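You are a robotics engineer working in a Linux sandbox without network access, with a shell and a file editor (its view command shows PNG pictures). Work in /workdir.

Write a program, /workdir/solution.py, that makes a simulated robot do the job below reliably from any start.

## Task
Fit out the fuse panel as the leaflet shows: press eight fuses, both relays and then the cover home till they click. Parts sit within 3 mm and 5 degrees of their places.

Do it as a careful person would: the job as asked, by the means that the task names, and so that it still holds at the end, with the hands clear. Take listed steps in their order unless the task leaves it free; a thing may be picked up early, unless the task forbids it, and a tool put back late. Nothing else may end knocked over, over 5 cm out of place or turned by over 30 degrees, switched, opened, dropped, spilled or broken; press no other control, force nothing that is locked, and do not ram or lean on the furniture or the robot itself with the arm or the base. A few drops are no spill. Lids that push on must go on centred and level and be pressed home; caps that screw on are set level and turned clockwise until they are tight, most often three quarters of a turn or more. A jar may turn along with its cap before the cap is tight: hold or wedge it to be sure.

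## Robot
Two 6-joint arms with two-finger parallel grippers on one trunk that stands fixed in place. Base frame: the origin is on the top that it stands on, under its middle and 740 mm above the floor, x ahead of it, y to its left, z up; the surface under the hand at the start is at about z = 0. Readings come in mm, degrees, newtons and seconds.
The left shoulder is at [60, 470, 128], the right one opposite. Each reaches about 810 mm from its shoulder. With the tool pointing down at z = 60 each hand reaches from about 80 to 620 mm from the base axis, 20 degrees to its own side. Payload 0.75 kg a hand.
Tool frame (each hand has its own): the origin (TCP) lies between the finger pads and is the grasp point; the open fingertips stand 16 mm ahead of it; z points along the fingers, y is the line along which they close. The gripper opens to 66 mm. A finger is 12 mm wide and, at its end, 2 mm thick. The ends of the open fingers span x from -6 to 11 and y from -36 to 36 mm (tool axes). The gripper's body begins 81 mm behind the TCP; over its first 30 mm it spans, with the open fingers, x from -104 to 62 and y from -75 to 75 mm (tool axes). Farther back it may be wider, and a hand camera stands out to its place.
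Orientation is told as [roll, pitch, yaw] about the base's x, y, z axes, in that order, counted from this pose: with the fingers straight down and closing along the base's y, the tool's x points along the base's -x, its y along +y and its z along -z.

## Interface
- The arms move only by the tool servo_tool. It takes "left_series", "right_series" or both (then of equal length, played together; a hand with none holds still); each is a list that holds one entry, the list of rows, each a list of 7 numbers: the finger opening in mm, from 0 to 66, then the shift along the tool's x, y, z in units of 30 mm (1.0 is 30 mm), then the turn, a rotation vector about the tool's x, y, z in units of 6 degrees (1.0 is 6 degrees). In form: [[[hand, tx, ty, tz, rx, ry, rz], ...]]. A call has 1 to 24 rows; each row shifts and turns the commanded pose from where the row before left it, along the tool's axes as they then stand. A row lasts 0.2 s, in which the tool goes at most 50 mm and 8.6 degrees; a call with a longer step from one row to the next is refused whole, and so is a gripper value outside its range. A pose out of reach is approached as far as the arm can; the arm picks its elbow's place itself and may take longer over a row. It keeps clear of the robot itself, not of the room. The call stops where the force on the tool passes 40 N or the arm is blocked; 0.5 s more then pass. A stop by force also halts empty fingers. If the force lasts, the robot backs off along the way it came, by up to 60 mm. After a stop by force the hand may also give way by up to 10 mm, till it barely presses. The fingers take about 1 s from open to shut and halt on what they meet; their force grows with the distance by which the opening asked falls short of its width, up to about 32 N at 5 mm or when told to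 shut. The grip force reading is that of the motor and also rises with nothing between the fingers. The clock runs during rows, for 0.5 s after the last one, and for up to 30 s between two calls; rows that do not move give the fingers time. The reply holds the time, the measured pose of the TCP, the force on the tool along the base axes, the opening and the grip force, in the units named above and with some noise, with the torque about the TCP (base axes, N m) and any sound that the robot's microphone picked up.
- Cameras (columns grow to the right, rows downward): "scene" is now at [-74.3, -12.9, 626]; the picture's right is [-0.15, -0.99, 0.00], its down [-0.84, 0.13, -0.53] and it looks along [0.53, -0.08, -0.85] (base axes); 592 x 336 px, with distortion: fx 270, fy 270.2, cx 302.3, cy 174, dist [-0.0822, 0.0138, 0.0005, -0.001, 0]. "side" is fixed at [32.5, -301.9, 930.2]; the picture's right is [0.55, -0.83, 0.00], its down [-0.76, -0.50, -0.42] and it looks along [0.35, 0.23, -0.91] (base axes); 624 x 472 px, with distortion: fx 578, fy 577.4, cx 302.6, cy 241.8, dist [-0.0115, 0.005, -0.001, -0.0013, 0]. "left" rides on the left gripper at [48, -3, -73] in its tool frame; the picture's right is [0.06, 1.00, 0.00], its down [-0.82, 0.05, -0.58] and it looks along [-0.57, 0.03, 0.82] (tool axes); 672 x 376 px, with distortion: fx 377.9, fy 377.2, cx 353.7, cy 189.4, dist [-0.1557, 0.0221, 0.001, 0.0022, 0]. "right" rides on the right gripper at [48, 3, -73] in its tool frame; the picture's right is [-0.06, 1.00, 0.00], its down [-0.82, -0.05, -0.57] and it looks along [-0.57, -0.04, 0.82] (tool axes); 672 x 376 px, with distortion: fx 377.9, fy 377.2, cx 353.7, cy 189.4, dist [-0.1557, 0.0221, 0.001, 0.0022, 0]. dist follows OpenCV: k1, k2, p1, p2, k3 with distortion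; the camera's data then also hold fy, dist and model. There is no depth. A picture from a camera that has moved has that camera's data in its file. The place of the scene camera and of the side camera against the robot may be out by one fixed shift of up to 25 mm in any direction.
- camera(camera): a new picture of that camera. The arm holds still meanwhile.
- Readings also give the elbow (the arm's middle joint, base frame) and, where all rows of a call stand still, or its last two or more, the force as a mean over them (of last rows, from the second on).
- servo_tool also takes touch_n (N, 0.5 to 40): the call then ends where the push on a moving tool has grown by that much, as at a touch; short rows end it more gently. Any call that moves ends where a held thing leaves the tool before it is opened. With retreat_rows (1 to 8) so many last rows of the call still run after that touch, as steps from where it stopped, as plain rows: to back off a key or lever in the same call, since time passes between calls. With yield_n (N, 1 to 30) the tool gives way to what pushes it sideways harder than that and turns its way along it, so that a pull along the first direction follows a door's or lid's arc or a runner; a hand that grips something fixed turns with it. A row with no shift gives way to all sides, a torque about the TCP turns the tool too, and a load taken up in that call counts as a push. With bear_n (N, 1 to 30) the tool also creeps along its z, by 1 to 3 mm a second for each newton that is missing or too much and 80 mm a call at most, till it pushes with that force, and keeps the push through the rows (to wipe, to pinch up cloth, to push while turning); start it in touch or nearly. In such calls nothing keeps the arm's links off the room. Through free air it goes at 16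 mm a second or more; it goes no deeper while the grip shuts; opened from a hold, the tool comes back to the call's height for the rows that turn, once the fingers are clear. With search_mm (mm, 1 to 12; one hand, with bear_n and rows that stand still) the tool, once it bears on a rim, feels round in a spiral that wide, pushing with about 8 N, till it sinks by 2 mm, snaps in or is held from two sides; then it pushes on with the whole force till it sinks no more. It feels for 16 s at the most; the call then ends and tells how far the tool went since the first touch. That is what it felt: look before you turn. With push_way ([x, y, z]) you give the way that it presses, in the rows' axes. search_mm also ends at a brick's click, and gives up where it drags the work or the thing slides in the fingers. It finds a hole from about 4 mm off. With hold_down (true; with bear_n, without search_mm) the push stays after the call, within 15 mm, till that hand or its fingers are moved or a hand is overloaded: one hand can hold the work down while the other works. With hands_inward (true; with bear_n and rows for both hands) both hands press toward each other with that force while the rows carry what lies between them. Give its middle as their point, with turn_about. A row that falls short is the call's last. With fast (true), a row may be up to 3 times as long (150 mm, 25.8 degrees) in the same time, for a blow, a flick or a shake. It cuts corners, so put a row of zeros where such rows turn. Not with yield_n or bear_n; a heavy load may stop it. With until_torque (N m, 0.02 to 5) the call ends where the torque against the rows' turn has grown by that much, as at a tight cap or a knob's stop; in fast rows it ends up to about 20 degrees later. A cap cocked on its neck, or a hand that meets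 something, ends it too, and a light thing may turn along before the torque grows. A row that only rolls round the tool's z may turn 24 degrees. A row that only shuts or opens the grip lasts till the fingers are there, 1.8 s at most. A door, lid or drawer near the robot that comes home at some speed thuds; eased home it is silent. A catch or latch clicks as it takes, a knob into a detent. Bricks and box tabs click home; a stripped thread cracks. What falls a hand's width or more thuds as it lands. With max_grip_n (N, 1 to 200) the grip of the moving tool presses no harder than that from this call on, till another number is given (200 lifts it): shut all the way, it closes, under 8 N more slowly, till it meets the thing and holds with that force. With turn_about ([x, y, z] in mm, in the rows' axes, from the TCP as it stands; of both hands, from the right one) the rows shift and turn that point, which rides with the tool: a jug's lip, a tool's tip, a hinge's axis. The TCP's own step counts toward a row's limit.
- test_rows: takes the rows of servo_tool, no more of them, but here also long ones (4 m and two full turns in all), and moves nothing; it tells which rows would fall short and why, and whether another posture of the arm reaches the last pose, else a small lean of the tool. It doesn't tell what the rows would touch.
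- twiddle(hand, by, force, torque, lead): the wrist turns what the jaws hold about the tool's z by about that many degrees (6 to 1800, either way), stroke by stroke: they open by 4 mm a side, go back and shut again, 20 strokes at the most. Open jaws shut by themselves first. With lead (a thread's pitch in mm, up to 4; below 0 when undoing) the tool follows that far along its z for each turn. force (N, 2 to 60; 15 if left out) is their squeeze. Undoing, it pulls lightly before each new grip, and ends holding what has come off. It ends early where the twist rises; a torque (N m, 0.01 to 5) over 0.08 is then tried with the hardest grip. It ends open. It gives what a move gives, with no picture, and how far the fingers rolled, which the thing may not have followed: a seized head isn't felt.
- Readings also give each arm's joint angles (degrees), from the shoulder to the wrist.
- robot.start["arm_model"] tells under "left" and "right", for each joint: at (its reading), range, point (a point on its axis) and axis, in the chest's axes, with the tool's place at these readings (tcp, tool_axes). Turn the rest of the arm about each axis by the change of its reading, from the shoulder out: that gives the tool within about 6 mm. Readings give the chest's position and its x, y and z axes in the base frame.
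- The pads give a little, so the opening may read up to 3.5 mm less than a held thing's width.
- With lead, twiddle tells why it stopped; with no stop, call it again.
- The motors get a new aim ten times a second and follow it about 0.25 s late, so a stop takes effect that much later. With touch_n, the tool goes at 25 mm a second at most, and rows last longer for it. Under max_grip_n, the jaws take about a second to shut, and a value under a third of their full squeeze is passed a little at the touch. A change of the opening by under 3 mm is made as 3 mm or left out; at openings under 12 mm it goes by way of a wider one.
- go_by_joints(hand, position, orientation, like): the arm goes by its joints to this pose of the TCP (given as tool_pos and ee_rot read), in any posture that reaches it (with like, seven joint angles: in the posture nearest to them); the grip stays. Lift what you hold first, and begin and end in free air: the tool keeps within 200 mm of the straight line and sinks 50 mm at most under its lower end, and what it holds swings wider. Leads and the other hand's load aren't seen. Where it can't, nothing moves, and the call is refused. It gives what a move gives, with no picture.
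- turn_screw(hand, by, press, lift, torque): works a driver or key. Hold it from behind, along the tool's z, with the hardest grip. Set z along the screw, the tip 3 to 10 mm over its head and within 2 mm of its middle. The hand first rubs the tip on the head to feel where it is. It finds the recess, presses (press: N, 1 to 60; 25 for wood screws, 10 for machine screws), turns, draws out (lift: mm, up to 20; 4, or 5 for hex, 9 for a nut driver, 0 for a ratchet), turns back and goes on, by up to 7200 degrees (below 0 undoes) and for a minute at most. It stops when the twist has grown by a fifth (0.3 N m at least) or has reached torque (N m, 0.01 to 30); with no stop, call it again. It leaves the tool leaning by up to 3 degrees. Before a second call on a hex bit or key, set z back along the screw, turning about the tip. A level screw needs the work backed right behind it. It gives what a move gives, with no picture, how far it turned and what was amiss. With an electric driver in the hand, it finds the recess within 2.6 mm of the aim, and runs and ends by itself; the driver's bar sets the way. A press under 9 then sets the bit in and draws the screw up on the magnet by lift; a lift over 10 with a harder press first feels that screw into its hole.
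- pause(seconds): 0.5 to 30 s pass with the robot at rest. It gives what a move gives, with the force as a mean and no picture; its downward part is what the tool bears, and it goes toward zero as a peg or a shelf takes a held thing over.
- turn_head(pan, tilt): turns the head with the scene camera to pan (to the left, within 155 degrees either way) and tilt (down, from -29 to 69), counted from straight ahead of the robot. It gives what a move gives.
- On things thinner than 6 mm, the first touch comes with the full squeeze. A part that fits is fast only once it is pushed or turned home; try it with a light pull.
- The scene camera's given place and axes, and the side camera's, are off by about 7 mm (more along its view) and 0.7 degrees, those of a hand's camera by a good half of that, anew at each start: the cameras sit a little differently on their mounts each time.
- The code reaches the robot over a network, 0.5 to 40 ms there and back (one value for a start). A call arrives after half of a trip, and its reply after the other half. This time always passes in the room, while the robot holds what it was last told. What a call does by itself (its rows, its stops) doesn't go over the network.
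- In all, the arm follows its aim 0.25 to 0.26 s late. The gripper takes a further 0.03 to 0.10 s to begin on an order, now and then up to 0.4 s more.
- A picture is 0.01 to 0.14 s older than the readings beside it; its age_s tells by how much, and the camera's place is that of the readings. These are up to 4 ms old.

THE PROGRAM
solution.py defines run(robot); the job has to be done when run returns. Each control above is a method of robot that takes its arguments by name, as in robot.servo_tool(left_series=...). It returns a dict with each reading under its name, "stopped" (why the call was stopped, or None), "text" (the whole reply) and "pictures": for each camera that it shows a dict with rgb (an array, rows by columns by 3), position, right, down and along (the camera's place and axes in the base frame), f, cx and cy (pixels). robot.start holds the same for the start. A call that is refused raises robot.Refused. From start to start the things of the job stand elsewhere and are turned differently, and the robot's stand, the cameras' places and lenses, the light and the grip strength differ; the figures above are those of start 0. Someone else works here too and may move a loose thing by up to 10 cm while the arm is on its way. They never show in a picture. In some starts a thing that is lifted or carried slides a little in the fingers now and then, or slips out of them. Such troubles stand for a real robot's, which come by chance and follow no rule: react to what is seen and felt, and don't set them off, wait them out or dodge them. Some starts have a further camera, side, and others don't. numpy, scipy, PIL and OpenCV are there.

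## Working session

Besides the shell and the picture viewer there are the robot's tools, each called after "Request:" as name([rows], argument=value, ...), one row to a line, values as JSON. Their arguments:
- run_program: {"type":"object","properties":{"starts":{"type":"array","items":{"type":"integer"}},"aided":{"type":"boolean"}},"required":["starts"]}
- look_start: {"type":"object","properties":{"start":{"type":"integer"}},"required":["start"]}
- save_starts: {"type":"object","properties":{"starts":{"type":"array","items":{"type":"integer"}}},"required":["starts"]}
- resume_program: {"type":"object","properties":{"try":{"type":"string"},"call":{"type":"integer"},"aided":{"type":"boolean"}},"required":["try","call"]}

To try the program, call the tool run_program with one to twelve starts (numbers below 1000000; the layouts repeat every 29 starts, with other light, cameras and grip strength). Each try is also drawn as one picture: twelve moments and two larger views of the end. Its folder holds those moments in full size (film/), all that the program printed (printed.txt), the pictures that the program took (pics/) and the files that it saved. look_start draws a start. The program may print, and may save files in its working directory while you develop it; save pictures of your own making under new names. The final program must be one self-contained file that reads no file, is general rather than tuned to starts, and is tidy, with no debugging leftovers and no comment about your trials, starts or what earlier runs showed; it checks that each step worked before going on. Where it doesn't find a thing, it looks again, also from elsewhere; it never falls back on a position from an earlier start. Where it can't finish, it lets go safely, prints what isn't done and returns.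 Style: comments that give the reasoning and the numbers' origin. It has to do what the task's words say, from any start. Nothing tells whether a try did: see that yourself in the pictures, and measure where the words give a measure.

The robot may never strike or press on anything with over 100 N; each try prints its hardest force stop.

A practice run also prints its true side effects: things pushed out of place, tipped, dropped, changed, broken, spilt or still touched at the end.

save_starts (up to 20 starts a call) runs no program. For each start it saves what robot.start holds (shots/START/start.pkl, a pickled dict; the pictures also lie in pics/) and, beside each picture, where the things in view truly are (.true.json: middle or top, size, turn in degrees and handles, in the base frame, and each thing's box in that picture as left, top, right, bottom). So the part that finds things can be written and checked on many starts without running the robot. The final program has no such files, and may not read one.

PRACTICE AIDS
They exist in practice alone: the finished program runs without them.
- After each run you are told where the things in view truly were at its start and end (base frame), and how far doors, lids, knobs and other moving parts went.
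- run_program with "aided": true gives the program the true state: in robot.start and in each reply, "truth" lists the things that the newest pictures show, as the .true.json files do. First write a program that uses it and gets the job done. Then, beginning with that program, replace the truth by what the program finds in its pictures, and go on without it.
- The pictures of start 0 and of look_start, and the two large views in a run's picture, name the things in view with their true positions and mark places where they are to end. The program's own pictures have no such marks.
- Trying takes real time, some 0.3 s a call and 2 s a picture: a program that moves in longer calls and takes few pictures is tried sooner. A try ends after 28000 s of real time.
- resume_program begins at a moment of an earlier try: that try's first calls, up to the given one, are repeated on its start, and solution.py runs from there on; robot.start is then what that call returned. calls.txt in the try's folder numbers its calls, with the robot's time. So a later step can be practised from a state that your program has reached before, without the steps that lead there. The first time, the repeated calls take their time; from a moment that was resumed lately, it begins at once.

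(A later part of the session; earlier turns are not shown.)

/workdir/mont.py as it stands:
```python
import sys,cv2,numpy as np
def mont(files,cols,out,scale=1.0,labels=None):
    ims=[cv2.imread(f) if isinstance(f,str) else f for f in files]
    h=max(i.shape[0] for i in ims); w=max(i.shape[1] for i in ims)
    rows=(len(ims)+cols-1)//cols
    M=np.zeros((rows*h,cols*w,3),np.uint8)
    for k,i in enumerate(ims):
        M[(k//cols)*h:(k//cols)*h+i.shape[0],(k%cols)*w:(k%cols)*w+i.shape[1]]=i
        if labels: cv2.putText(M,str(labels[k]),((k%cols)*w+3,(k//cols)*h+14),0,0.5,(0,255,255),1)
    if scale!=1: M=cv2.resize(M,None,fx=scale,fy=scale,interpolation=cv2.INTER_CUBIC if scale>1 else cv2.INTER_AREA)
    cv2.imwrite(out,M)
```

```bash
cd /workdir; cat src/j_parts.py src/k_locate.py src/l_fixtures.py src/m_survey.py
```

```text
# ---------------------------------------------------------------- telling the parts apart

# Against the table's grey: the span of hues in degrees, and the least chroma. Glare adds white,
# which leaves the hue as it is. Wood has the hue of orange, but under half its chroma.
COLOURS = {"red": (-15, 9, 0.25), "brown": (9, 25, 0.13), "orange": (25, 41, 0.44), "yellow": (41, 65, 0.3),
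           "green": (105, 165, 0.18), "blue": (-165, -118, 0.25)}


def hue_and_chroma(tone):
    red, green, blue = np.moveaxis(tone, -1, 0)
    return np.arctan2(0.866 * (green - blue), red - (green + blue) / 2) / DEG, np.ptp(tone, axis=-1)


def body_layer(name, view):
    """What fit_outline needs to find a part's edges: its own hue, or for a relay its darkness."""
    if name == "relay":
        return view, 1.1 - view.tone.mean(2), 0.05, RELAY.solids
    own = np.mean(COLOURS[name][:2]) * DEG
    return view, view.tone @ np.float32(np.cos(own - vec(0, 120, 240) * DEG)), 0.04, FUSE.solids


def head_layer(name, view):
    """The same for the face of its head alone: a relay's label is white, a fuse outshines the panel."""
    if name == "relay":
        return view, view.tone.mean(2), 0.05, [RELAY.head]
    return view, body_layer(name, view)[1] + 0.5 * view.tone.max(2), 0.045, [FUSE.head]


def painted(view, blocks, grow):
    """A mask of the pixels that show some blocks, each made larger by `grow`."""
    mask = np.zeros(view.clear.shape, np.uint8)
    for p, box in blocks:
        points = apply(p, skin(np.array(box) + vec(-grow, grow), 25))
        local = apply(inv(view.pose), points)
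        points = points[local[:, 2] > 0.45 * norm(local)]
        if len(points) > 2:
            cv2.fillConvexPoly(mask, cv2.convexHull(view.project(points).round().astype(np.int32)), 1)
    return mask > 0


class Blob:
    """A patch of a part's colour: where its line of sight comes to rest, and how large it is there."""

    def __init__(self, name, view, contour, room):
        self.name, self.view = name, view
        self.rim = cv2.convexHull(contour)[:, 0]
        self.rays = view.rays(self.rim)[:, :2].astype(np.float32)
        moments = cv2.moments(self.rays * 1000)
        self.ray = view.pose[:3, :3] @ vec(moments["m10"] / moments["m00"], moments["m01"] / moments["m00"], 1000) / 1000
        half = shape_of(name).half[2]
        # It lies on the highest top that is under its line of sight.
        self.level = max(level for level in LEVELS if level <= room.top_under(self.at(level + half)))
        self.point = self.at(self.level + half)

    def at(self, height):
        eye = self.view.pose[:3, 3]
        return eye + self.ray * (height - eye[2]) / min(self.ray[2], -0.05)

    def sides(self, point):
        """Its least and greatest side in mm, if it were at that point."""
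        return np.sort(cv2.minAreaRect(self.rays * 1000)[1]) / 1000 * apply(inv(self.view.pose), point)[2]


def blobs_in(view, room):
    """All patches that may be a loose part, and the dark bars that may be the cover's handle."""
    scale = view.focal[0] / view.pose[2, 3]  # pixels to the mm
    hue, chroma = hue_and_chroma(cv2.GaussianBlur(view.tone, (0, 0), 0.7))
    masks = [(name, (hue > low) & (hue <= high) & (chroma > least), chroma + 0.05) for name, (low, high, least) in COLOURS.items()]
    grey = cv2.blur(view.tone.max(2), (2, 2))
    table = np.where(painted(view, room.tops()[1:], 2.5) | (view.clear < 1), np.float32(1), grey)
    ground = np.minimum(cv2.morphologyEx(table, cv2.MORPH_CLOSE, np.ones((int(45 * scale),) * 2)), 1.1)  # wipes out a relay
    # A relay in the board's shadow only stands out at a darker level.
    masks += [("relay", (table < share * ground) & (chroma < 0.13), 1 / (grey + 0.02)) for share in 0.66 * 0.88 ** np.arange(9)]
    inside = cv2.erode(view.clear, np.ones((5, 5)), borderValue=0)
    blobs = []
    for name, mask, strength in masks:
        size = int((3 if name == "relay" else 1.2) * scale + 2) | 1
        mask = cv2.morphologyEx(np.uint8(mask), cv2.MORPH_OPEN, np.ones((size, size)))
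        for contour in cv2.findContours(mask, cv2.RETR_EXTERNAL, cv2.CHAIN_APPROX_NONE)[0]:
            rim = np.float32(contour[:, 0])
            if cv2.contourArea(contour) < 25 or read_at(inside, rim[None]).mean() < 0.85:
                continue
            outward = (rim - rim.mean(0)) / (norm(rim - rim.mean(0))[:, None] + 1e-6)
            inner, outer, beyond = (np.log(read_at(strength, (rim + way * outward)[None]) + 1e-3) for way in (-2, 2.5, 7))
            blob = Blob(name, view, contour, room)
            blob.sharp = np.median(inner - outer - np.clip(outer - beyond, 0, 0.15)) > 0.3  # unlike a shadow
            short, long = blob.sides(blob.point)
            if name == "relay" and blob.sharp and abs(blob.sides(blob.at(HANDLE_TOP))[1] - 48) < 9 and 7 < short < 30:
                blob.name, blob.point = "cover", blob.at(HANDLE_TOP - 3)
            elif not ((12 < short < 34 and 18 < long < 40) if name == "relay" else (blob.sharp and 2.5 < short < 20 and 11 < long < 26)):
                continue
            if (within(blob.point, TABLE.mean(0)[:2], np.ptp(TABLE, axis=0)[:2] / 2 + 40)
                    and not hidden(view.pose[:3, 3], blob.point[None], room.surroundings())[0]
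                    and all(other.name != blob.name or norm(other.point - blob.point) > 10 or blob.sharp > other.sharp for other in blobs)):
                blobs.append(blob)
    return blobs

# ---------------------------------------------------------------- how a part lies

# Heading, pitch and roll in degrees: a part rests on one of its faces, or leans about one of its edges.
RESTING = [(heading, *tip) for heading in range(0, 180, 3) for tip in ((0, 0), (90, 0), (0, 90))]
LEANING = [(heading, *tip) for heading in range(0, 180, 5) for angle in (-65, -52, -40, -28, -16, 16, 28, 40, 52, 65)
           for tip in ((angle, 0), (0, angle))]


def match_turns(name, view, centre, axes):
    """Slide the outline of the part's body, turned in each of many ways, over the picture's edges.

    Returns for each turn how well it fits at best (0 to 1), and the pixel of its middle there.
    """
    half, reach = shape_of(name).half, 60 + int(20 * view.focal[0] / norm(centre - view.pose[:3, 3]))
    middle = view.project(centre).round()
    window = middle + grid((-reach, reach), (-reach, reach), 1, 0)[..., :2]
    _, image, floor, _ = body_layer(name, view)
    patch = read_at(image, window)
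    if name == "relay":  # in the shade its edges are faint, but as large a share of the light
        patch = -0.5 * np.log(np.maximum(1.1 - patch, 0.02))
    slope = -np.stack(np.gradient(cv2.GaussianBlur(patch, (0, 0), 0.9) - cv2.GaussianBlur(patch, (0, 0), 3)), -1)
    ways = np.arange(24) * 15 * DEG
    facing = np.maximum(slope @ np.array([np.cos(ways), np.sin(ways)]) / (norm(slope)[..., None] + 1e-9), 0) ** 6
    maps = np.moveaxis(facing, -1, 0) * norm(slope) / (norm(slope) + 0.15 * floor) * read_at(view.clear, window)
    either = maps + np.roll(maps, 12, axis=0)  # edges between faces, and a relay's against deep shade, go either way
    maps = np.float32([np.maximum(maps, either * (0.7 if name == "relay" else 0)), either]).ravel()

    # A box shows six edges between a face that is seen and one that is not, and three between seen faces.
    seen = np.sign((view.pose[:3, 3] - centre) @ axes + 1e-9) * half
    ends = np.array([[seen * np.roll((end, *sides), k) for end in (-1, 1)] for sides in ((1, -1), (-1, 1), (1, 1)) for k in range(3)])
    ends = view.project(centre + np.einsum("nij,eknj->neki", axes, ends)) - middle
    along = ends[:, :, 1] - ends[:, :, 0]
    normal = along[..., ::-1] * vec(1, -1)
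    normal *= np.sign((normal * ends.sum(2)).sum(-1))[..., None]
    which = np.round(np.arctan2(normal[..., 1], normal[..., 0]) / (15 * DEG)).astype(int) % 24 + np.repeat((0, 0, 24), 3)
    points = (ends[:, :, :1] + along[:, :, None] * np.linspace(0.1, 0.9, 6)[:, None]).round().astype(int) + reach
    size = 2 * reach + 1
    index = (which[..., None] * size + points[..., 0]) * size + points[..., 1]
    slides = grid((-15, 15), (-15, 15), 1, 0)[..., :2].reshape(-1, 2).astype(int)
    lengths = norm(along) * np.repeat((1, 1, 0.4), 3)
    weights = np.repeat(lengths / lengths.sum(1, keepdims=True) / 6, 6, axis=1)
    scores = np.array([weight @ maps[rows.reshape(-1, 1) + slides @ (size, 1)] for weight, rows in zip(weights, index)])
    return scores.max(1), view.project(centre) + slides[scores.argmax(1)]


def pin_contrast(shape, view, p):
    """How clearly two bright or dark pins, with a gap between, stand out of the part's foot."""
    middle, half, height = shape.pins
    side = np.sign(apply(inv(p), view.pose[:3, 3])[2])
    along = np.linspace(shape.body[0, 1] + 2, shape.whole[0, 1] - 1.2, 5)
    strips = apply(p, [[(x, y, side * height) for x in along] for y in (-middle - half - 1.6, -middle, 0, middle, middle + half + 1.6)])
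    if not view.shows(view.project(strips.reshape(-1, 3))).all():
        return 0.0
    level = view.sample(view.tone, strips).mean(1)
    steps = level[[1, 1, 3, 3]] - level[[0, 2, 2, 4]]
    typical = steps.mean(0)
    return max(np.sort(steps @ typical)[:2].mean() / (norm(typical) * np.sqrt(3) + 1e-6), 0) / level.mean()


def locate(name, sights, level, props):
    """A part's pose from close sights (view, rough middle), lying on that level among `props`.

    Returns the pose, how well its outline fits, and by how much the pins favour this way round.
    """
    shape, rough = shape_of(name), sights[0][1]
    turns = RESTING + LEANING * bool(distances(rough[None], props)[0] < shape.whole[0, 1] * 0.7 + 4)
    axes = Rotation.from_euler("ZYX", turns, degrees=True).as_matrix()
    matches = [match_turns(name, *sight, axes) for sight in sights]
    fit = np.mean([scores for scores, _ in matches], axis=0)
    merit = fit + 0.04 * (axes[:, 2, 2] > 0.999)  # nearly all parts lie flat
    options = []
    for _ in range(10):
        k = merit.argmax()
        for turned in (axes[k], axes[k] @ rot(Z * np.pi)):  # the body looks the same from both ends
            height = level - ((shape.points - shape.middle) @ turned[2]).min()
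            # The views disagree by a mm or two, and more if the height is wrong; the steeper ones depend less on it.
            points = np.array([view.hit(pixels[k], height) for (view, _), (_, pixels) in zip(sights, matches)])
            middle = np.average(points, axis=0, weights=[view.pose[2, 2] ** 8 + 1e-9 for view, _ in sights])
            p = pose(turned, middle - turned @ shape.middle)
            pins = sum(pin_contrast(shape, view, shifted(p, point - middle)) for (view, _), point in zip(sights, points))
            # It can neither be inside a prop nor lean on thin air, and a fuse stands on its blades only in a slot.
            apart = distances(apply(p, shape.points), props).min()
            on_blades = shape is FUSE and turned[2, 0] < -0.99 and not level
            odd = max(-apart - 1.5, (apart - 2.5) * (k >= len(RESTING)), 3 * on_blades, 0)
            doubt = 0.06 * min(odd, 3) + 0.02 * norm(points - points.mean(0)).mean()
            options.append((merit[k] + 0.3 * min(pins, 0.35) - doubt, p, fit[k], pins))
        merit[np.abs((axes * axes[k]).sum(1)).min(1) > np.cos(14 * DEG)] = -1
    _, best, quality, pins = max(options, key=lambda option: option[0])
    rival = max([0] + [other for _, p, fits, other in options if p[:3, 0] @ best[:3, 0] < 0.3 and fits > quality - 0.15])
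    return best if best[2, 2] >= 0 else best @ pose(rot(X * np.pi)), quality, pins - rival

# ---------------------------------------------------------------- the holder and the leaflet

# The holder's two rows of slots, five for fuses and one for a relay: middles and half sizes.
SLOTS = [((x, y), (3, 10)) for x in (-92, -56, -20, 16, 52) for y in (-21, 21)] + [((94, y), (7, 9)) for y in (-21, 21)]

# The leaflet's drawing "from above" is a dark rectangle on the white card.
DRAWING = apply(LEAFLET_FACE, corners_of(((0, 0), (-193.7, -56.2), (26, 110.5))))


def find_holder(views, room):
    """Lay all pictures flat at the height of its top, and slide a drawing of its slots over them."""
    def best_fit(frame, spans, step, yaws):
        half = np.full(2, 120.0) if np.ptp(yaws) > 1 else vec(120, 50)
        area = apply(frame, grid(*(spans + np.c_[-half, half]), step, HOLDER[2][1]))
        ink, count = 0, 1e-3
        for view in views:
            light = view.sample(cv2.GaussianBlur(view.rgb.mean(2), (0, 0), 0.7), area) + 8
            usable = view.sample(view.clear * ~painted(view, room.tops()[:3], 5), area) > 0.99
            light[~usable] = 8
            ground = cv2.morphologyEx(light, cv2.MORPH_CLOSE, np.ones((int(22 / step) | 1,) * 2))
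            ink, count = ink + np.clip(np.log(ground / light), 0, 0.6) * usable, count + usable
        stencil, fits = grid(*np.c_[-half, half], step, 0), []
        for yaw in yaws:
            drawing = np.float32(np.any([within(stencil @ rot(Z * yaw), *slot) for slot in SLOTS], axis=0))
            scores = cv2.matchTemplate(np.float32(ink / count), cv2.GaussianBlur(drawing, (0, 0), 1.5 / step), cv2.TM_CCOEFF_NORMED)
            place = spans[:, 0] + step * np.array(np.unravel_index(scores.argmax(), scores.shape))
            fits.append((scores.max(), frame @ flat_pose(*place, yaw)))
        return max(fits, key=lambda fit: fit[0])

    score, rough = best_fit(np.eye(4), np.c_[TABLE.min(0), TABLE.max(0)][:2], 2.5, np.arange(-90, 90, 2.5) * DEG)
    fits = [best_fit(rough @ flat_pose(0, 0, turn), np.tile((-14, 14), (2, 1)), 0.7, np.arange(-3, 3.1, 0.4) * DEG)
            for turn in (0, np.pi)]
    score, found = max(fits, key=lambda fit: fit[0])
    return found if score > 0.4 else None


def find_leaflet(views, guess):
    """The pose of the leaflet's foot, from its drawing; None if that is not seen near the guess."""
    layers = [(view, 1 - view.rgb[..., 2] / np.percentile(view.rgb[view.clear > 0][:, 2], 85), 0.1, [DRAWING]) for view in views]
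    ring = np.array([DRAWING.mean(0) + share * (corner + way * (other - corner) - DRAWING.mean(0)) for share in (0.85, 1.15)
                     for corner, other in zip(DRAWING[[0, 1, 3, 2]], DRAWING[[1, 3, 2, 0]]) for way in np.arange(0, 1, 0.1)])
    shifts = grid((-80, 80), (-80, 80), 4, 0).reshape(-1, 1, 3)
    scores = sum((view.sample(dark * view.clear, apply(guess, ring + shifts))
                  - 0.35 * view.sample(view.clear, apply(guess, ring + shifts))) @ np.repeat((1, -1), 40) for view, dark, *_ in layers)
    start = nudged(guess, np.r_[shifts[scores.argmax(), 0], 0, 0, 0])
    found, shares = fit_outline(layers, start, vec(10, 10, 0.5, 0.2 * DEG, 0.2 * DEG, 8 * DEG), (14, 10, 6, 3))
    return flat_pose(*found[:2, 3], yaw_of(found)) if max(shares) > 0.3 else None


def darkness(view):
    return 1.3 - cv2.GaussianBlur(view.tone.mean(2), (0, 0), 0.7)


def fit_cover(view, prior, doubt, walls=True, reaches=(10, 7, 4, 2)):
    """Fit the cover by its dark handle and by its walls, which are a little darker than the table.

    Returns the pose and the shares of the handle's and of the walls' outline that were found.
    """
    dark = darkness(view)
    layers = [(view, dark, 0.05, [corners_of(COVER_HANDLE)]), (view, dark, 0.025, [corners_of(COVER)])]
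    return fit_outline(layers[:1 + walls], prior, doubt, reaches)


def locate_cover(blob):
    """The cover's pose from a view of its handle, and how well the walls bear it out."""
    rim = blob.view.hit(blob.rim, HANDLE_TOP - 3)[:, :2]
    middle, (length, width), angle = cv2.minAreaRect(np.float32(rim))
    doubt = vec(4, 4, 0.5, 0.2 * DEG, 0.2 * DEG, 8 * DEG)
    rough, _ = fit_cover(blob.view, flat_pose(*middle, (angle + 90 * (width > length)) * DEG), doubt, walls=False)
    found, shares = fit_cover(blob.view, rough, doubt)
    return flat_pose(*found[:2, 3], yaw_of(found)), min(shares)

# ---------------------------------------------------------------- looking over the table

def sweep(arms, room, spots, distance):
    """Yield pictures, each of as many unseen spots as may be, till all in reach have been seen."""
    unseen = np.ones(len(spots), bool)
    targets = np.unique((spots / 90).round() * 90, axis=0)
    for arm in arms:
        blank = arm.framed(arm.robot.start["pictures"][arm.side], OPEN)
        margin = int(2 * 14 * blank.focal[0] / distance)  # so that a part on the spot shows whole
        blank.clear = cv2.erode(blank.clear, np.ones((margin, margin)), borderValue=0)
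        hands, shown = [], []
        for target in targets:
            for hand in vantages(arm, room, target, distance, (35, 15), 30):
                camera = hand @ inv(arm.tips)
                sight = spots - camera[:3, 3]
                seen = unseen & blank.shows(blank.project(spots, camera)) & (sight[:, 2] < -0.7 * norm(sight))
                seen[seen] = ~hidden(camera[:3, 3], spots[seen], room.fixtures())
                hands.append(hand)
                shown.append(seen)
        joints = np.array([arm.joints_for(hand) for hand in hands])
        while hands:
            gains = (np.array(shown) & unseen).sum(1)
            if gains.max() < max(3, 0.03 * unseen.sum()):
                break
            park_others(arms, arm, room)
            choice = (gains / (2 + np.abs(joints - arm.q).max(1))).argmax()
            unseen &= ~shown[choice]
            yield look_from(arm, room, hands[choice])


def park_others(arms, arm, room):
    for other in arms:
        if other is not arm:
            park(other, room)


def nearest_first(arms, point):
    return sorted(arms, key=lambda arm: norm(apply(arm.base, arm.chain.shoulder) - point))


def close_look(arms, room, point, distance, unlike=()):
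    """A view of a point by whichever arm gets there; None if neither does."""
    for arm in nearest_first(arms, point):
        park_others(arms, arm, room)
        view = watch(arm, room, point, distance, unlike)
        if view:
            return view
    return None


def blob_near(view, room, name, point, reach):
    blobs = [blob for blob in blobs_in(view, room) if blob.name == name and norm(blob.point - point) < reach]
    return min(blobs, key=lambda blob: norm(blob.point - point), default=None)


def examine(arms, room, name, point, level, view=None):
    """Measure the part that seems to lie there, from up to three sides; None if it is no such part.

    A close view that is already at hand may be enough, if it leaves no doubt.
    """
    sights, enough = [], 1 if view else 2
    while len(sights) < 3:
        view = view or close_look(arms, room, point, 175, [seen for seen, _ in sights])
        if view is None:
            return None
        blob = blob_near(view, room, name, point, 10 if sights else 22)
        sights.append((view, blob.point if blob else point))
        found, quality, pins = locate(name, sights, level, room.props())
        dbg('  examine', name, len(sights), blob is not None, apply(found, shape_of(name).middle), found[2, :3], round(quality, 2), round(pins, 2))  #D
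        if quality < 0.3 and len(sights) > 2 - enough:
            return None
        point, view = apply(found, shape_of(name).middle) if quality > 0.3 else point, None
        if len(sights) >= enough and quality > 0.6 - 0.05 * len(sights) and pins > 0.12 / len(sights):
            break
    return Part(name, found) if quality > 0.4 else None


def examine_cover(arms, room, point):
    views = []
    for distance in (260, 300):
        view = close_look(arms, room, point, distance, views)
        blob = view and blob_near(view, room, "cover", point, 25)
        if blob:
            found, share = locate_cover(blob)
            dbg('  cover', found[:2, 3], yaw_of(found) / DEG, share)  #D
            if share > 0.3:
                return found
        views += [view] if view else []
    return None


def candidates_in(views, room):
    """Patches that may be something that is lacking: the cover's handle first, then the likeliest."""
    rated = []
    for blob in (blob for view in views for blob in blobs_in(view, room) if room.lacks(blob.name)):
        if blob.name == "cover":
            rated.append((blob, locate_cover(blob)[1] - 0.2))
        else:
            _, quality, pins = locate(blob.name, [(blob.view, blob.point)], blob.level, room.props())
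            rated.append((blob, quality + min(pins, 0.3) + 0.1 * blob.sharp - 0.45))

    def promise(candidate):
        blob, merit = candidate
        alike = [m for other, m in rated if other.name == blob.name and norm(other.point - blob.point) < 15]
        dud = any(norm(blob.point - place) < 15 for place in room.duds)
        return blob.name == "cover", not dud, np.mean(alike) * min(len(alike), 3) ** 0.5 + 0.01 * merit

    return [blob for blob, merit in sorted(rated, key=promise, reverse=True) if merit > -0.1]


def search(arms, room, middle, radius, distance):
    """Look over the table round a point for all that is lacking, and put what is found in the room."""
    spots = TABLE[norm((TABLE - middle)[:, :2]) < radius]
    spots = spots + np.outer([room.top_under(spot) + 4 for spot in spots], Z)
    spots = spots[distances(spots, room.surroundings()) > 3]
    if room.lacks("cover"):
        spots = np.vstack([spots, spots[::3] * vec(1, 1, 0) + Z * HANDLE_TOP])
    views = list(sweep(arms, room, spots, distance))
    dbg('search', middle, radius, len(views))  #D
    if room.holder is None:
        room.holder = find_holder(views, room)
        dbg('holder', None if room.holder is None else room.holder[:2, 3])  #D
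    tried = [(part.name, part.middle) for part in room.parts]
    for blob in candidates_in(views, room):
        if not room.lacks(blob.name) or any(name == blob.name and norm(blob.point - place) < 14 for name, place in tried):
            continue
        if blob.name == "cover":
            room.cover = found = examine_cover(arms, room, blob.point)
        elif room.cover is not None and hidden(blob.view.pose[:3, 3], blob.point[None], [(room.cover, COVER_HANDLE)])[0]:
            continue
        else:
            found = examine(arms, room, blob.name, blob.point, blob.level)
            if found and all(norm(found.middle - part.middle) > 4 for part in room.parts):
                room.parts.append(found)
                tried.append((found.name, found.middle))
        tried.append((blob.name, blob.point))
        if found is None:
            room.duds.append(blob.point)
```

```bash
cd /workdir; cat src/n_choose.py src/o_handle.py src/p_cover.py
```

```text
# ---------------------------------------------------------------- choosing grips

def fittings(arms, shape, seat):
    """The arms that can stand a part in that seat, each with its grip; the one with more play first.

    A steeper grip keeps the waist off its stop; beyond 50 degrees the camera would touch the table.
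    """
    ways = []
    for arm in arms:
        options = []
        for tilt in vec(45, 47.5, 50) * DEG:
            grip = upright_grip(shape, tilt)
            margin = min(arm.chain.margin(arm.joints_for(shifted(seat @ grip, Z * up))) for up in (0, 40))
            options.append((min(margin, 5 * DEG) - 0.1 * tilt, margin, arm, grip))
        ways.append(max(options, key=lambda option: option[0]))
    return [(arm, grip) for _, margin, arm, grip in sorted(ways, key=lambda way: -way[0]) if margin > 1.5 * DEG]


def lies_ready(arm, room, part, grip):
    """Whether the part lies flat and free, so that the arm can take it the way it must be held."""
    flat = part.pose[2, 2] > 0.995 and distances(apply(part.pose, part.shape.points) + Z * 5, room.blocks(part)).min() > 4
    return flat and takeable(arm, room, part, part.pose, grip, 3 * DEG)


def plan_fetch(arms, room, part, goals, flat):
    """The surest way to pinch a part and lay it in one of some poses: (arm, hand, opening, hand at the goal).

    With `flat`, only ways count that leave it tipped far enough to fall on its broad face.
    """
    for hand, gap, held in fetch_grips(part) if goals else ():
        if flat and abs((laid_down(part.shape, hand, held, goals[0]) @ inv(hand) @ held)[2, 2]) < 0.5:
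            continue
        for arm in arms:
            if room.allows(arm, hand, gap, part):
                for lying in goals:
                    put = laid_down(part.shape, hand, held, lying)
                    if room.allows(arm, put, gap, part):
                        return arm, hand, gap, put
    return None


def plan_drag(arms, room, part):
    """A way to draw a part out of a corner under the shut fingertips: (arm, hand, shift)."""
    points, blocks = apply(part.pose, part.shape.points), room.blocks(part)
    on_top = part.middle + Z * (part.shape.half / (np.abs(part.pose[2, :3]) + 1e-6)).min()
    shifts = [rot(Z * way) @ X * length for way in np.arange(0, 360, 15) * DEG for length in (20, 35, 50)]
    now = distances(points + Z, blocks).min()
    shifts = [shift for shift in shifts
              if all(distances(points + Z + shift * share, blocks).min() > min(now, 2) - 0.7 for share in np.arange(0.1, 1.05, 0.1))]
    gain = [min(distances((on_top + shift + 10 * Z)[None], blocks)[0], 35) - 0.05 * norm(shift) for shift in shifts]
    for k in np.argsort(gain)[::-1][:12]:
        for slant in vec(0, 12, 24) * DEG:
            for way in np.arange(0, 360, 45 if slant else 360) * DEG:
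                for yaw in np.arange(0, 360, 30) * DEG:
                    axes = rot(rot(Z * way) @ X * slant) @ pointing_down(yaw)
                    hand = pose(axes, on_top + Z * TIP_HALF * abs(axes[2, 0]))
                    for arm in arms:
                        if all(room.allows(arm, shifted(hand, shifts[k] * share), 0, part) for share in (0, 1, 0.5)):
                            return arm, hand, shifts[k]
    return None


COVER_SEATS = [flat_pose(0, 0, way * 90 * DEG, 28) for way in (-1, 1)]  # round the plate, on the tier
COVER_GAP = 36.0


def plan_cover(arms, room, start, goals):
    """The most upright grip across the handle that gets the cover to one of some poses: (arm, grip, goal)."""
    for lean in vec(0, 12, -12, 24, 35, -24, 45) * DEG:
        for yaw in (0, np.pi):
            grip = pose(pointing_down(yaw, lean), Z * (COVER[2][1] + 2.5 + TIP_HALF * abs(np.sin(lean))))
            for arm in arms:
                if room.allows(arm, start @ grip, COVER_GAP, COVER):
                    for goal in goals:
                        if room.allows(arm, goal @ grip, COVER_GAP, COVER):
                            return arm, grip, goal
    return None

# ---------------------------------------------------------------- handling a part

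# How far a part may be from where it is expected: shifts and turns along the room's or the hand's axes.
LYING = vec(4, 4, 1.0, 0.5 * DEG, 0.5 * DEG, 5 * DEG)
PINCHED = vec(2, 0.7, 2, 1.5 * DEG, 0.3 * DEG, 1.5 * DEG)
SWUNG = vec(2, 0.7, 2, 1.5 * DEG, 5 * DEG, 1.5 * DEG)


def refit(part, view, axes, doubt, reaches=(16, 12, 6, 3, 2)):
    """Correct a part's pose by its outline, with `doubt` along some axes; false if it does not fit."""
    frame = pose(axes, part.middle)
    local = inv(frame) @ part.pose
    sight = part.middle - view.pose[:3, 3]
    layers = [body_layer(part.name, view)]
    if part.shape is RELAY and sight @ part.pose[:3, 0] > 0.7 * norm(sight):
        layers.append(head_layer(part.name, view))
    layers = [(*layer, [apply(local, solid) for solid in solids]) for *layer, solids in layers]
    fits = []
    for way in (0 * X, X, -X, Y, -Y):  # edges are found from 4 mm off, and it may be farther than that
        fits.append(fit_outline(layers, frame, doubt, reaches, nudged(frame, np.r_[1.3 * way * doubt[:3], 0, 0, 0])))
        if np.mean(fits[-1][1]) > 0.75:
            break
    found, shares = max(fits, key=lambda fit: sum(fit[1]))
    dbg('  refit', TAG[0], np.round(shares, 2), difference(frame, found) / np.repeat((1, DEG), 3)); note(part=found @ local, name=part.name)  #D
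    if max(shares) < 0.38:  # glare on a face can take half of the outline away
        return False
    part.pose = found @ local
    return True


def come_down_on(arm, room, part, grip, gap, height):
    """Look once more from `height` over the part, then sink the open fingers round it."""
    travel(arm, room, shifted(part.pose @ grip, Z * height), gap)
    level = part.pose[2, 3]
    if not refit(part, arm.look(), np.eye(3), LYING):
        raise room.lose(part, part.middle, "the part is no longer there")
    part.pose[2, 3] = level
    arm.sink(part.pose @ grip)
    dbg('  sunk', arm.hand[:3, 3] - (part.pose @ grip)[:3, 3], arm.force)  #D
    if arm.hand[2, 3] > (part.pose @ grip)[2, 3] + 3:
        raise room.lose(part, part.middle, "the fingers landed on something")


def grasp(arm, thing, p, points):
    arm.rest(1, 0)
    dbg('  gap', arm.gap)  #D
    if arm.gap < 1.5:
        raise arm.room.lose(thing, p[:3, 3], "the fingers shut on nothing")
    arm.held, arm.in_hand = thing, inv(arm.hand) @ p
    arm.load = apply(arm.in_hand, points)


def let_go(arm, gap, rise):
    arm.held, arm.load = None, np.zeros((0, 3))
    arm.rest(1, gap)
    arm.shift(Z * rise)


def look_again(arms, arm, room, part, point):
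    """Measure how a part has come to lie, beginning with the view from where the hand is."""
    part.pose = shifted(part.pose, point - part.middle)
    found = examine(arms, room, part.name, point, room.top_under(point), arm.look())
    if found is None:
        raise room.lose(part, point, "the part is not where it was left")
    part.pose = found.pose


def lay_down(arms, arm, room, put, gap):
    part = arm.held
    travel(arm, room, shifted(put, Z * 12))
    arm.sink(put, 1.5)
    point = apply(arm.hand, arm.load.mean(0)) * vec(1, 1, 0) + Z * part.shape.half[2]
    let_go(arm, gap, 65)
    look_again(arms, arm, room, part, point)


def drag(arms, room, part, arm, hand, shift):
    """The pads grip better than the table does, so a part follows the tips that press on it."""
    park_others(arms, arm, room)
    TAG[0] = 'drag'  #D
    come_down_on(arm, room, part, inv(part.pose) @ shifted(hand, -Z), 0, 45)
    goal = arm.hand[:3, 3] + shift
    for _ in range(3):  # friction holds the soft arm back
        arm.shift((goal - arm.hand[:3, 3]) * vec(0.8, 0.8, 0), pace=4)
        dbg('  drag', arm.hand[:3, 3] - hand[:3, 3], arm.force)  #D
    moved = (arm.hand[:3, 3] - goal + shift) * vec(1, 1, 0)
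    arm.shift(Z * 70)
    arm.rest(1, OPEN)
    look_again(arms, arm, room, part, part.middle + moved)


def fetch(arms, room, part, arm, hand, gap, put):
    """Pinch a part as it lies, and lay it where it can be taken properly."""
    park_others(arms, arm, room)
    TAG[0] = 'pick'  #D
    come_down_on(arm, room, part, inv(part.pose) @ hand, gap, 45)
    grasp(arm, part, part.pose, corners_of(part.shape.whole))
    TAG[0] = 'put'  #D
    lay_down(arms, arm, room, put, gap)


def take(arm, room, part, grip):
    """Take a lying part by the sides of its head, and measure how it sits in the fingers."""
    TAG[0] = 'take'  #D
    come_down_on(arm, room, part, grip, part.shape.take_gap, 22)
    lying = inv(arm.hand) @ part.pose
    grasp(arm, part, part.pose, corners_of(part.shape.whole))
    if abs(arm.gap - 2 * part.shape.half[1] + 1) > 2:
        raise Setback("the part lies askew in the fingers")
    # The fingers have centred the part and turned it square.
    squared = pose(grip[:3, :3].T, lying[:3, 3] * vec(1, 0, 1))
    arm.shift(Z * 50)
    TAG[0] = 'lift'  #D
    part.pose = arm.hand @ squared
    view = arm.look()
    # A swing about the closing line hardly shows from here, so it is only sought once all else fits.
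    if not (refit(part, view, arm.hand[:3, :3], PINCHED, (12, 8, 4, 2)) and refit(part, view, arm.hand[:3, :3], SWUNG, (4, 3, 2))):
        raise Setback("the part does not sit in the fingers as it should")
    arm.in_hand = inv(arm.hand) @ part.pose
    dbg('  grip', grip[:3, 3], inv(arm.in_hand)[:3, 3])  #D


def sight_head(name, view, p, reach):
    """How much of a standing part's head shows near that pose, and how far off across its thickness."""
    found, (share,) = fit_outline([head_layer(name, view)], p, vec(0.1, reach, 2, DEG, DEG, DEG), (10, 6, 3, 2))
    dbg('  head', round(share, 2), difference(p, found)[1:3]); note(part=found, name=name)  #D
    return share, difference(p, found)[2]


def shows_seated(name, view, seat):
    """Whether a part stands in that seat. One that has toppled there shares under 0.6 of the outline."""
    share, off = sight_head(name, view, shifted(seat, Z), 1.5)
    return share > 0.7 and abs(off) < 1.5


def check_grip(arm, view):
    """Allow for a small slide of the upright part in the fingers; after a large one it is taken anew."""
    share, off = sight_head(arm.held.name, view, view.pose @ arm.tips @ arm.in_hand, 0.75)
    if share < 0.45 or abs(off) > 0.9:
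        raise Setback("the part has slid in the fingers")
    # It swings about the middle of the pads, some 15 mm over its head. Less than 0.2 mm is mostly noise.
    swing = rot(-Y * off ** 3 / (off ** 2 + 0.2 ** 2) / 15)
    arm.in_hand = arm.in_hand @ pose(swing, swing @ X * 15 - X * 15)


def fix_by_words(arm):
    """Take a picture over the panel and let its words put the last touch to the arm's model."""
    view = arm.look()
    before = view.pose
    agree = fit_camera(view, (1.5, 0.4 * DEG), (False, False))
    if agree < 2:
        view.pose = before
        agree = fit_camera(view, (4, 0.5 * DEG), (True, True, False, False))
    dbg('  fix', agree, difference(before @ arm.tips, view.pose @ arm.tips) / np.repeat((1, DEG), 3)); note(fitted=view.pose)  #D
    if agree < 2:
        view.pose = before
    arm.trim = view.pose @ inv(before) @ arm.trim
    return view


def press(arm, point, most, ledge=np.inf):
    """Push straight down at a point, 3 N harder each time, till something clicks; then ease off.

    A hand that stalls over the height `ledge` is not pushed on: the part would topple.
    """
    start, spring, clicks, heights = arm.aim, arm.yielding(-Z, point), arm.clicks, [arm.hand[2, 3]] * 2
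    for force in range(3, most + 1, 3):
        arm.play([start + spring * force])
        dbg('  press', force, arm.hand[:3, 3], arm.force, arm.gap)  #D
        heights.append(arm.hand[2, 3])
        stalled = arm.force[2] > 15 and heights[-1] > max(ledge, heights[-3] - 0.6) and force > 3
        if arm.clicks > clicks or stalled or norm(arm.force) > 33:  # the robot stops by itself at 40 N
            break
    arm.play([start])
    return arm.clicks > clicks


def seat_held(arm, seat, entry, point, most, ledge=np.inf):
    """Steer what is held down into its seat, which it enters `entry` higher, and press.

    Returns whether it clicked, and where it was as against the seat when it first met something.
    """
    clicks, goal, lag, met = arm.clicks, seat @ inv(arm.in_hand), 0.0, None
    for _ in range(12):
        height = arm.hand[2, 3] - goal[2, 3] - 2
        arm.steer(shifted(goal, Z * height))
        off = (arm.hand @ arm.in_hand)[:3, 3] - seat[:3, 3]
        lag = max(lag + off[2] - height, 0) * (off[2] < entry)  # higher up only the joints' friction holds it back
        met = off if met is None or lag < 1 else met
        dbg('  down', round(height, 1), off[:2], round(off[2], 1), arm.force)  #D
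        if lag > 4.5 or off[2] < 1 or arm.force[2] > 15 or arm.clicks > clicks:
            break
    return arm.clicks > clicks or press(arm, point, most, goal[2, 3] + ledge), met


def likeliest_slot(misses):
    """Where to aim next, from the places at which the pins have landed beside their slot.

    The slot catches them from 1.3 mm off. They are least sure along x, as the part may swing that way.
    """
    places = grid((-3, 3), (-3, 3), 0.25, 0)
    odds = np.exp(-0.5 * norm(places / vec(0.9, 0.5, 1)) ** 2)
    for miss in misses:
        odds *= 1.03 - np.exp(-(norm(places - miss * vec(1, 1, 0)) / 1.3) ** 4)
    return places.reshape(-1, 3)[cv2.GaussianBlur(odds, (0, 0), 3).argmax()]


def insert(arm, room, part, seat):
    """Stand the held part in its socket and press it till it clicks; then let go."""
    entry = PLATE_TOP + part.shape.whole[0, 1] - part.shape.seated  # this high over its seat the pins meet the plate
    TAG[0] = 'ins'  #D
    # Over the far row the fingers hide most of the words, so the first look is from between the rows.
    lookout = shifted(seat @ inv(arm.in_hand), vec(min(-seat[0, 3], 0), 0, entry + 14))
    travel(arm, room, shifted(lookout, Z * 8))
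    arm.sink(lookout, 1.5)
    fix_by_words(arm)
    misses, measured = [], arm.in_hand
    while len(misses) < 4:
        aimed = shifted(seat, likeliest_slot(misses))
        arm.sink(shifted(aimed @ inv(arm.in_hand), Z * (entry + 4)))
        arm.in_hand = measured
        check_grip(arm, fix_by_words(arm))
        # Pins that are in their slots have sunk to 4.6 mm over the seat by 15 N.
        clicked, met = seat_held(arm, aimed, entry, seat[:3, 3], 24, ledge=4.8)
        proud = (arm.hand @ arm.in_hand)[2, 3] - seat[2, 3]
        if clicked or (proud < 4 and shows_seated(part.name, fix_by_words(arm), seat)):
            let_go(arm, opening(2 * part.shape.half[1], 3), 45)
            arm.trim, part.pose, part.home = np.eye(4), seat, clicked
            TAG[0] = 'up'; shows_seated(part.name, fix_by_words(arm), seat); arm.trim = np.eye(4)  #D
            if clicked:
                return
            raise room.lose(part, part.middle, "the part stands in its socket but has not clicked")
        misses.append(met + aimed[:3, 3] - seat[:3, 3])
        dbg('  MISSED', proud, misses[-1], likeliest_slot(misses)); arm.look()  #D
        arm.shift(Z * 25)
    raise Setback("the pins do not find their slots")


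def stands_in(arms, room, name, seat):
    """Whether a part of that name shows upright in that socket."""
    view = close_look(arms, room, seat[:3, 3], 175)
    if view is None:
        return False
    fit_camera(view, (4, DEG), (True, True, False, False))
    return shows_seated(name, view, seat)


def poke(arms, room, part):
    """Press a part that stands in its socket home with the shut fingertips."""
    top = part.pose[:3, 3]
    TAG[0] = 'poke'  #D
    for lean, yaw, arm in product(vec(0, 12, 24) * DEG, vec(90, -90) * DEG, arms):
        hand = pose(pointing_down(yaw, lean), top + Z * (4 + TIP_HALF * np.sin(lean)))  # the tips' edge along its head
        if room.allows(arm, hand, 0, part):
            park_others(arms, arm, room)
            travel(arm, room, shifted(hand, Z * 20), 0)
            arm.sink(shifted(hand, Z * 8))
            fix_by_words(arm)
            clicks = arm.clicks
            arm.sink(shifted(hand, -Z * 3))
            part.home = arm.clicks > clicks or press(arm, top, 27)
            arm.shift(Z * 45)
            arm.trim = np.eye(4)
            break
    if not part.home:
        raise room.lose(part, top, "the part does not click")

# ---------------------------------------------------------------- the cover

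COVER_SKIN = skin(COVER, 25)


def cover_places(room):
    """Yield poses in which the cover would stand free on the table, the nearest to the panel first."""
    blocks = room.blocks(COVER)
    for spot in free_spots(room, COVER):
        for heading in np.arange(0, 360, 20) * DEG:
            if distances(apply(flat_pose(*spot[:2], heading, 5), COVER_SKIN), blocks).min() > 14:
                yield flat_pose(*spot[:2], heading)


def check_cover(arm, view):
    """Measure where the handle sits in the fingers. A tilt hardly shows, so it is left as it was."""
    hand = view.pose @ arm.tips
    fits = [fit_cover(view, hand @ arm.in_hand, vec(3, 1, 3, 0.1 * DEG, 0.2 * DEG, DEG), False, reaches)
            for reaches in ((3, 2, 2), (16, 10, 7, 4, 2))]  # a wide search may be led astray by the words below
    found, (share,) = max(fits, key=lambda fit: fit[1])
    dbg('  cover held', round(share, 2), difference(hand @ arm.in_hand, found) / np.repeat((1, DEG), 3)); note(cover=found)  #D
    if share < 0.4:
        raise Setback("the cover does not hang in the fingers as it should")
    arm.in_hand = inv(hand) @ found


def take_cover(arms, arm, room, grip):
    """Take the cover by its handle, and measure how it hangs."""
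    park_others(arms, arm, room)
    TAG[0] = 'cover'  #D
    travel(arm, room, shifted(room.cover @ grip, Z * 60), OPEN)
    on_table = abs(room.cover[2, 3]) < 4 and room.cover[2, 2] > 0.9999
    for height in (60, 12) if on_table else ():  # only there does its handle show well from above
        arm.sink(shifted(room.cover @ grip, Z * height), 3 if height > 12 else 0.6)
        found, shares = fit_cover(arm.look(), room.cover, vec(4, 4, 2, 0.3 * DEG, 0.3 * DEG, 2 * DEG))
        dbg('  cover fit', np.round(shares, 2), difference(room.cover, found) / np.repeat((1, DEG), 3)); note(cover=found)  #D
        if shares[0] < 0.4:
            raise room.lose(COVER, room.cover[:3, 3], "the cover is no longer there")
        room.cover = flat_pose(*found[:2, 3], yaw_of(found), found[2, 3])
    arm.rest(1, COVER_GAP)
    arm.sink(room.cover @ grip)
    dbg('  sunk', arm.hand[:3, 3] - (room.cover @ grip)[:3, 3], arm.force)  #D
    if arm.hand[2, 3] > (room.cover @ grip)[2, 3] + 6:
        raise room.lose(COVER, room.cover[:3, 3], "the fingers landed on something")
    grasp(arm, COVER, room.cover, COVER_SKIN)
    arm.shift(Z * 30)
    check_cover(arm, arm.look())


def set_cover_down(arm, room, place):
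    travel(arm, room, shifted(place @ inv(arm.in_hand), Z * 15))
    arm.sink(shifted(place @ inv(arm.in_hand), -Z * 2), 2)
    let_go(arm, COVER_GAP, 60)
    room.cover = place


def fit_on(arm, room, seat):
    """Lower the held cover round the plate and press it till it clicks; then let go."""
    TAG[0] = 'fit'  #D
    entry = PLATE_TOP - seat[2, 3]
    travel(arm, room, shifted(seat @ inv(arm.in_hand), Z * (entry + 40)))
    # It has 2 mm of play round the plate. An unseen tilt in the fingers shifts its rim lengthwise.
    for along in (0, 2.5, -2.5):
        aimed = seat @ pose(place=along * X)
        for height in (entry + 28, entry + 10, entry + 3):  # the relays stand 21 mm over the plate
            arm.sink(shifted(aimed @ inv(arm.in_hand), Z * height))
            check_cover(arm, fix_by_words(arm))
        clicked, _ = seat_held(arm, aimed, entry, apply(seat, Z * COVER[2][1]), 33)
        arm.look(); note(cover=arm.hand @ arm.in_hand)  #D
        if clicked:
            let_go(arm, COVER_GAP, 60)
            arm.trim, room.cover = np.eye(4), seat
            return
        dbg('  MISSED', (arm.hand @ arm.in_hand)[2, 3] - seat[2, 3])  #D
        arm.shift(Z * 50)
    raise Setback("the cover does not click")
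```

```bash
cd /workdir; cat show.py; cat dev.py | head -80; python3 show.py 022_start6 1422 1470 1 fallen
```

```text
from dev import *
# show.py run t0 t1 [zoom] : pictures between two times, with the fitted part drawn in
run,t0,t1=sys.argv[1],float(sys.argv[2]),float(sys.argv[3]); z=float(sys.argv[4]) if len(sys.argv)>4 else 0; tags=sys.argv[5:]
ims=[]
for l in load(run):
    if l['kind']=='pic' and t0<=l['t']<=t1 and (not tags or l['tag'] in tags):
        v=l['v']; v.pose=l.get('fitted',v.pose); x,y,w,h,s=0,0,672,376,0.66
        if z:
            c=v.project(apply(l['part'],(6,0,0))) if 'part' in l else vec(336,150); w=h=int(330/z); x,y=np.clip(c-w/2,0,(672-w,376-h)).astype(int); s=z
        im=crop(v,x,y,w,h,s,0.7)
        if 'part' in l: draw_box(im,v,l['part'],*shape_of(l['name']).body.T,(0,255,255),x,y,s)
        if 'cover' in l: draw_box(im,v,l['cover'],*np.array(COVER).T,(0,255,255),x,y,s); draw_box(im,v,l['cover'],*np.array(COVER_HANDLE).T,(0,255,255),x,y,s)
        if l['tag'] in('ins','poke','fit') and not z: draw_mask(im,v,x,y,s); draw_pts(im,v.project(np.c_[WORDS[:,:2],np.full(20,40)]),(0,0,255),x,y,s,1.5)
        cv2.putText(im,'%s %.0f %s'%(l['tag'],l['t'],l['side'][0]),(3,12),0,.45,(0,255,0)); ims.append(im)
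mont(ims[:16 if z else 12],4 if z else 3,'v/a.png')
import glob,pickle,time,json,sys
for _f in sorted(glob.glob('/workdir/src/[a-v]_*.py')): exec(compile(open(_f).read(),_f,'exec'))
from mont import mont
np.set_printoptions(precision=2,suppress=True,linewidth=200)
def start(i): return pickle.load(open(f'/workdir/shots/{i}/start.pkl','rb'))
def bgr(v,g=1.0): return (255*(np.clip(v.rgb[...,::-1],0,255)/255)**g).astype(np.uint8).copy()
class Rec(dict):
    def __missing__(l,k):
        if k!='v': raise KeyError(k)
        v=View.__new__(View); v.__dict__.update(l['view']); v.rgb,v.clear=[(cv2.imdecode(a,-1) if a.ndim==1 or a.shape[1]==1 else a).astype(np.float32) for a in (v.rgb,v.clear)]; v.tone=v.rgb/np.float32(v.__dict__.get('grey',128))
        return v
def load(run):
    return [Rec(l) for l in pickle.load(open(sorted(glob.glob(f'/workdir/runs/{run}*/log.pkl'),key=len)[0],'rb'))]
def crop(v,x,y,w,h,s,g=0.7):
    return cv2.resize(bgr(v,g)[y:y+h,x:x+w],None,fx=s,fy=s,interpolation=cv2.INTER_CUBIC)
import itertools
def draw_box(im,v,P,lo,hi,col,x,y,s,cam=None):
    C=np.array(list(itertools.product(*zip(lo,hi))),float)
    for a,b in itertools.combinations(range(8),2):
        if bin(a^b).count('1')==1:
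            uv=(v.project(apply(P,np.linspace(C[a],C[b],8)),cam)-(x,y)+0.5)*s-0.5
            cv2.polylines(im,[(uv*16).astype(np.int32)],False,col,1,cv2.LINE_AA,4)
def draw_pts(im,uv,col,x,y,s,r=2):
    for p in np.reshape(uv,(-1,2)): cv2.circle(im,tuple((((p-(x,y)+0.5)*s-0.5)*16).astype(int).tolist()),int(r*16),col,-1,cv2.LINE_AA,4)
def draw_mask(im,v,x,y,s):
    for c in cv2.findContours((v.clear<0.5).astype(np.uint8),cv2.RETR_LIST,cv2.CHAIN_APPROX_NONE)[0]:
        cv2.polylines(im,[((c[:,0]-(x,y)+0.5)*s).astype(np.int32)],True,(255,0,255),1)
RUNS=[r.split('/')[-1] for r in sorted(glob.glob('/workdir/runs/01[45]_*'))]
KINDS=('green','orange','blue','red','yellow','brown','relay')
def truth_of(log):
    T=[l for l in log if l['kind']=='truth'][0]; toW=inv(flat_pose(355,T['py'],0)); room=Room(inv(toW)); parts=[]; found={}
    for t in T['things']:
        c=apply(toW,t['centre']); n=t['name'].split()[0]
        if n in KINDS: parts.append((n,c,t))
        if t['name']=='fuse holder': room.holder=flat_pose(*c[:2],(t['yaw']+90)*DEG)
        if n=='clear': room.cover=flat_pose(*c[:2],t['yaw']*DEG)
        if n=='leaflet' and abs(c[1])<200: room.leaflet=flat_pose(*c[:2],(t['yaw']+90)*DEG)@pose(place=(-96.5,0,0))
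    return room,parts
VERB=[0]
dbg=lambda *a:VERB[0] and print('   ',*a)
TAG=['']
def note(**k): pass
def crops():
    D=pickle.load(open('/tmp/ins.pkl','rb'))
    for d in D:
        v=View.__new__(View); v.__dict__.update(d['view']); v.rgb=v.rgb.astype(np.float32); v.clear=v.clear.astype(np.float32); v.tone=v.rgb/np.float32(v.grey); d['v']=v
    return D
def unsnap(s):
    a,r=s; room=Room(np.eye(4)); room.__dict__.update(r); room.parts=[]
    for n,p,h in r['parts']: room.parts.append(Part(n,p)); room.parts[-1].home=h
    arm=Arm.__new__(Arm); arm.__dict__.update(a); arm.chain=Chain.__new__(Chain); arm.chain.__dict__.update(a['chain']); arm.room=room
    arm.held=COVER if a['held']=='cover' else None if a['held'] is None else room.parts[a['held']]
    return arm,room
```

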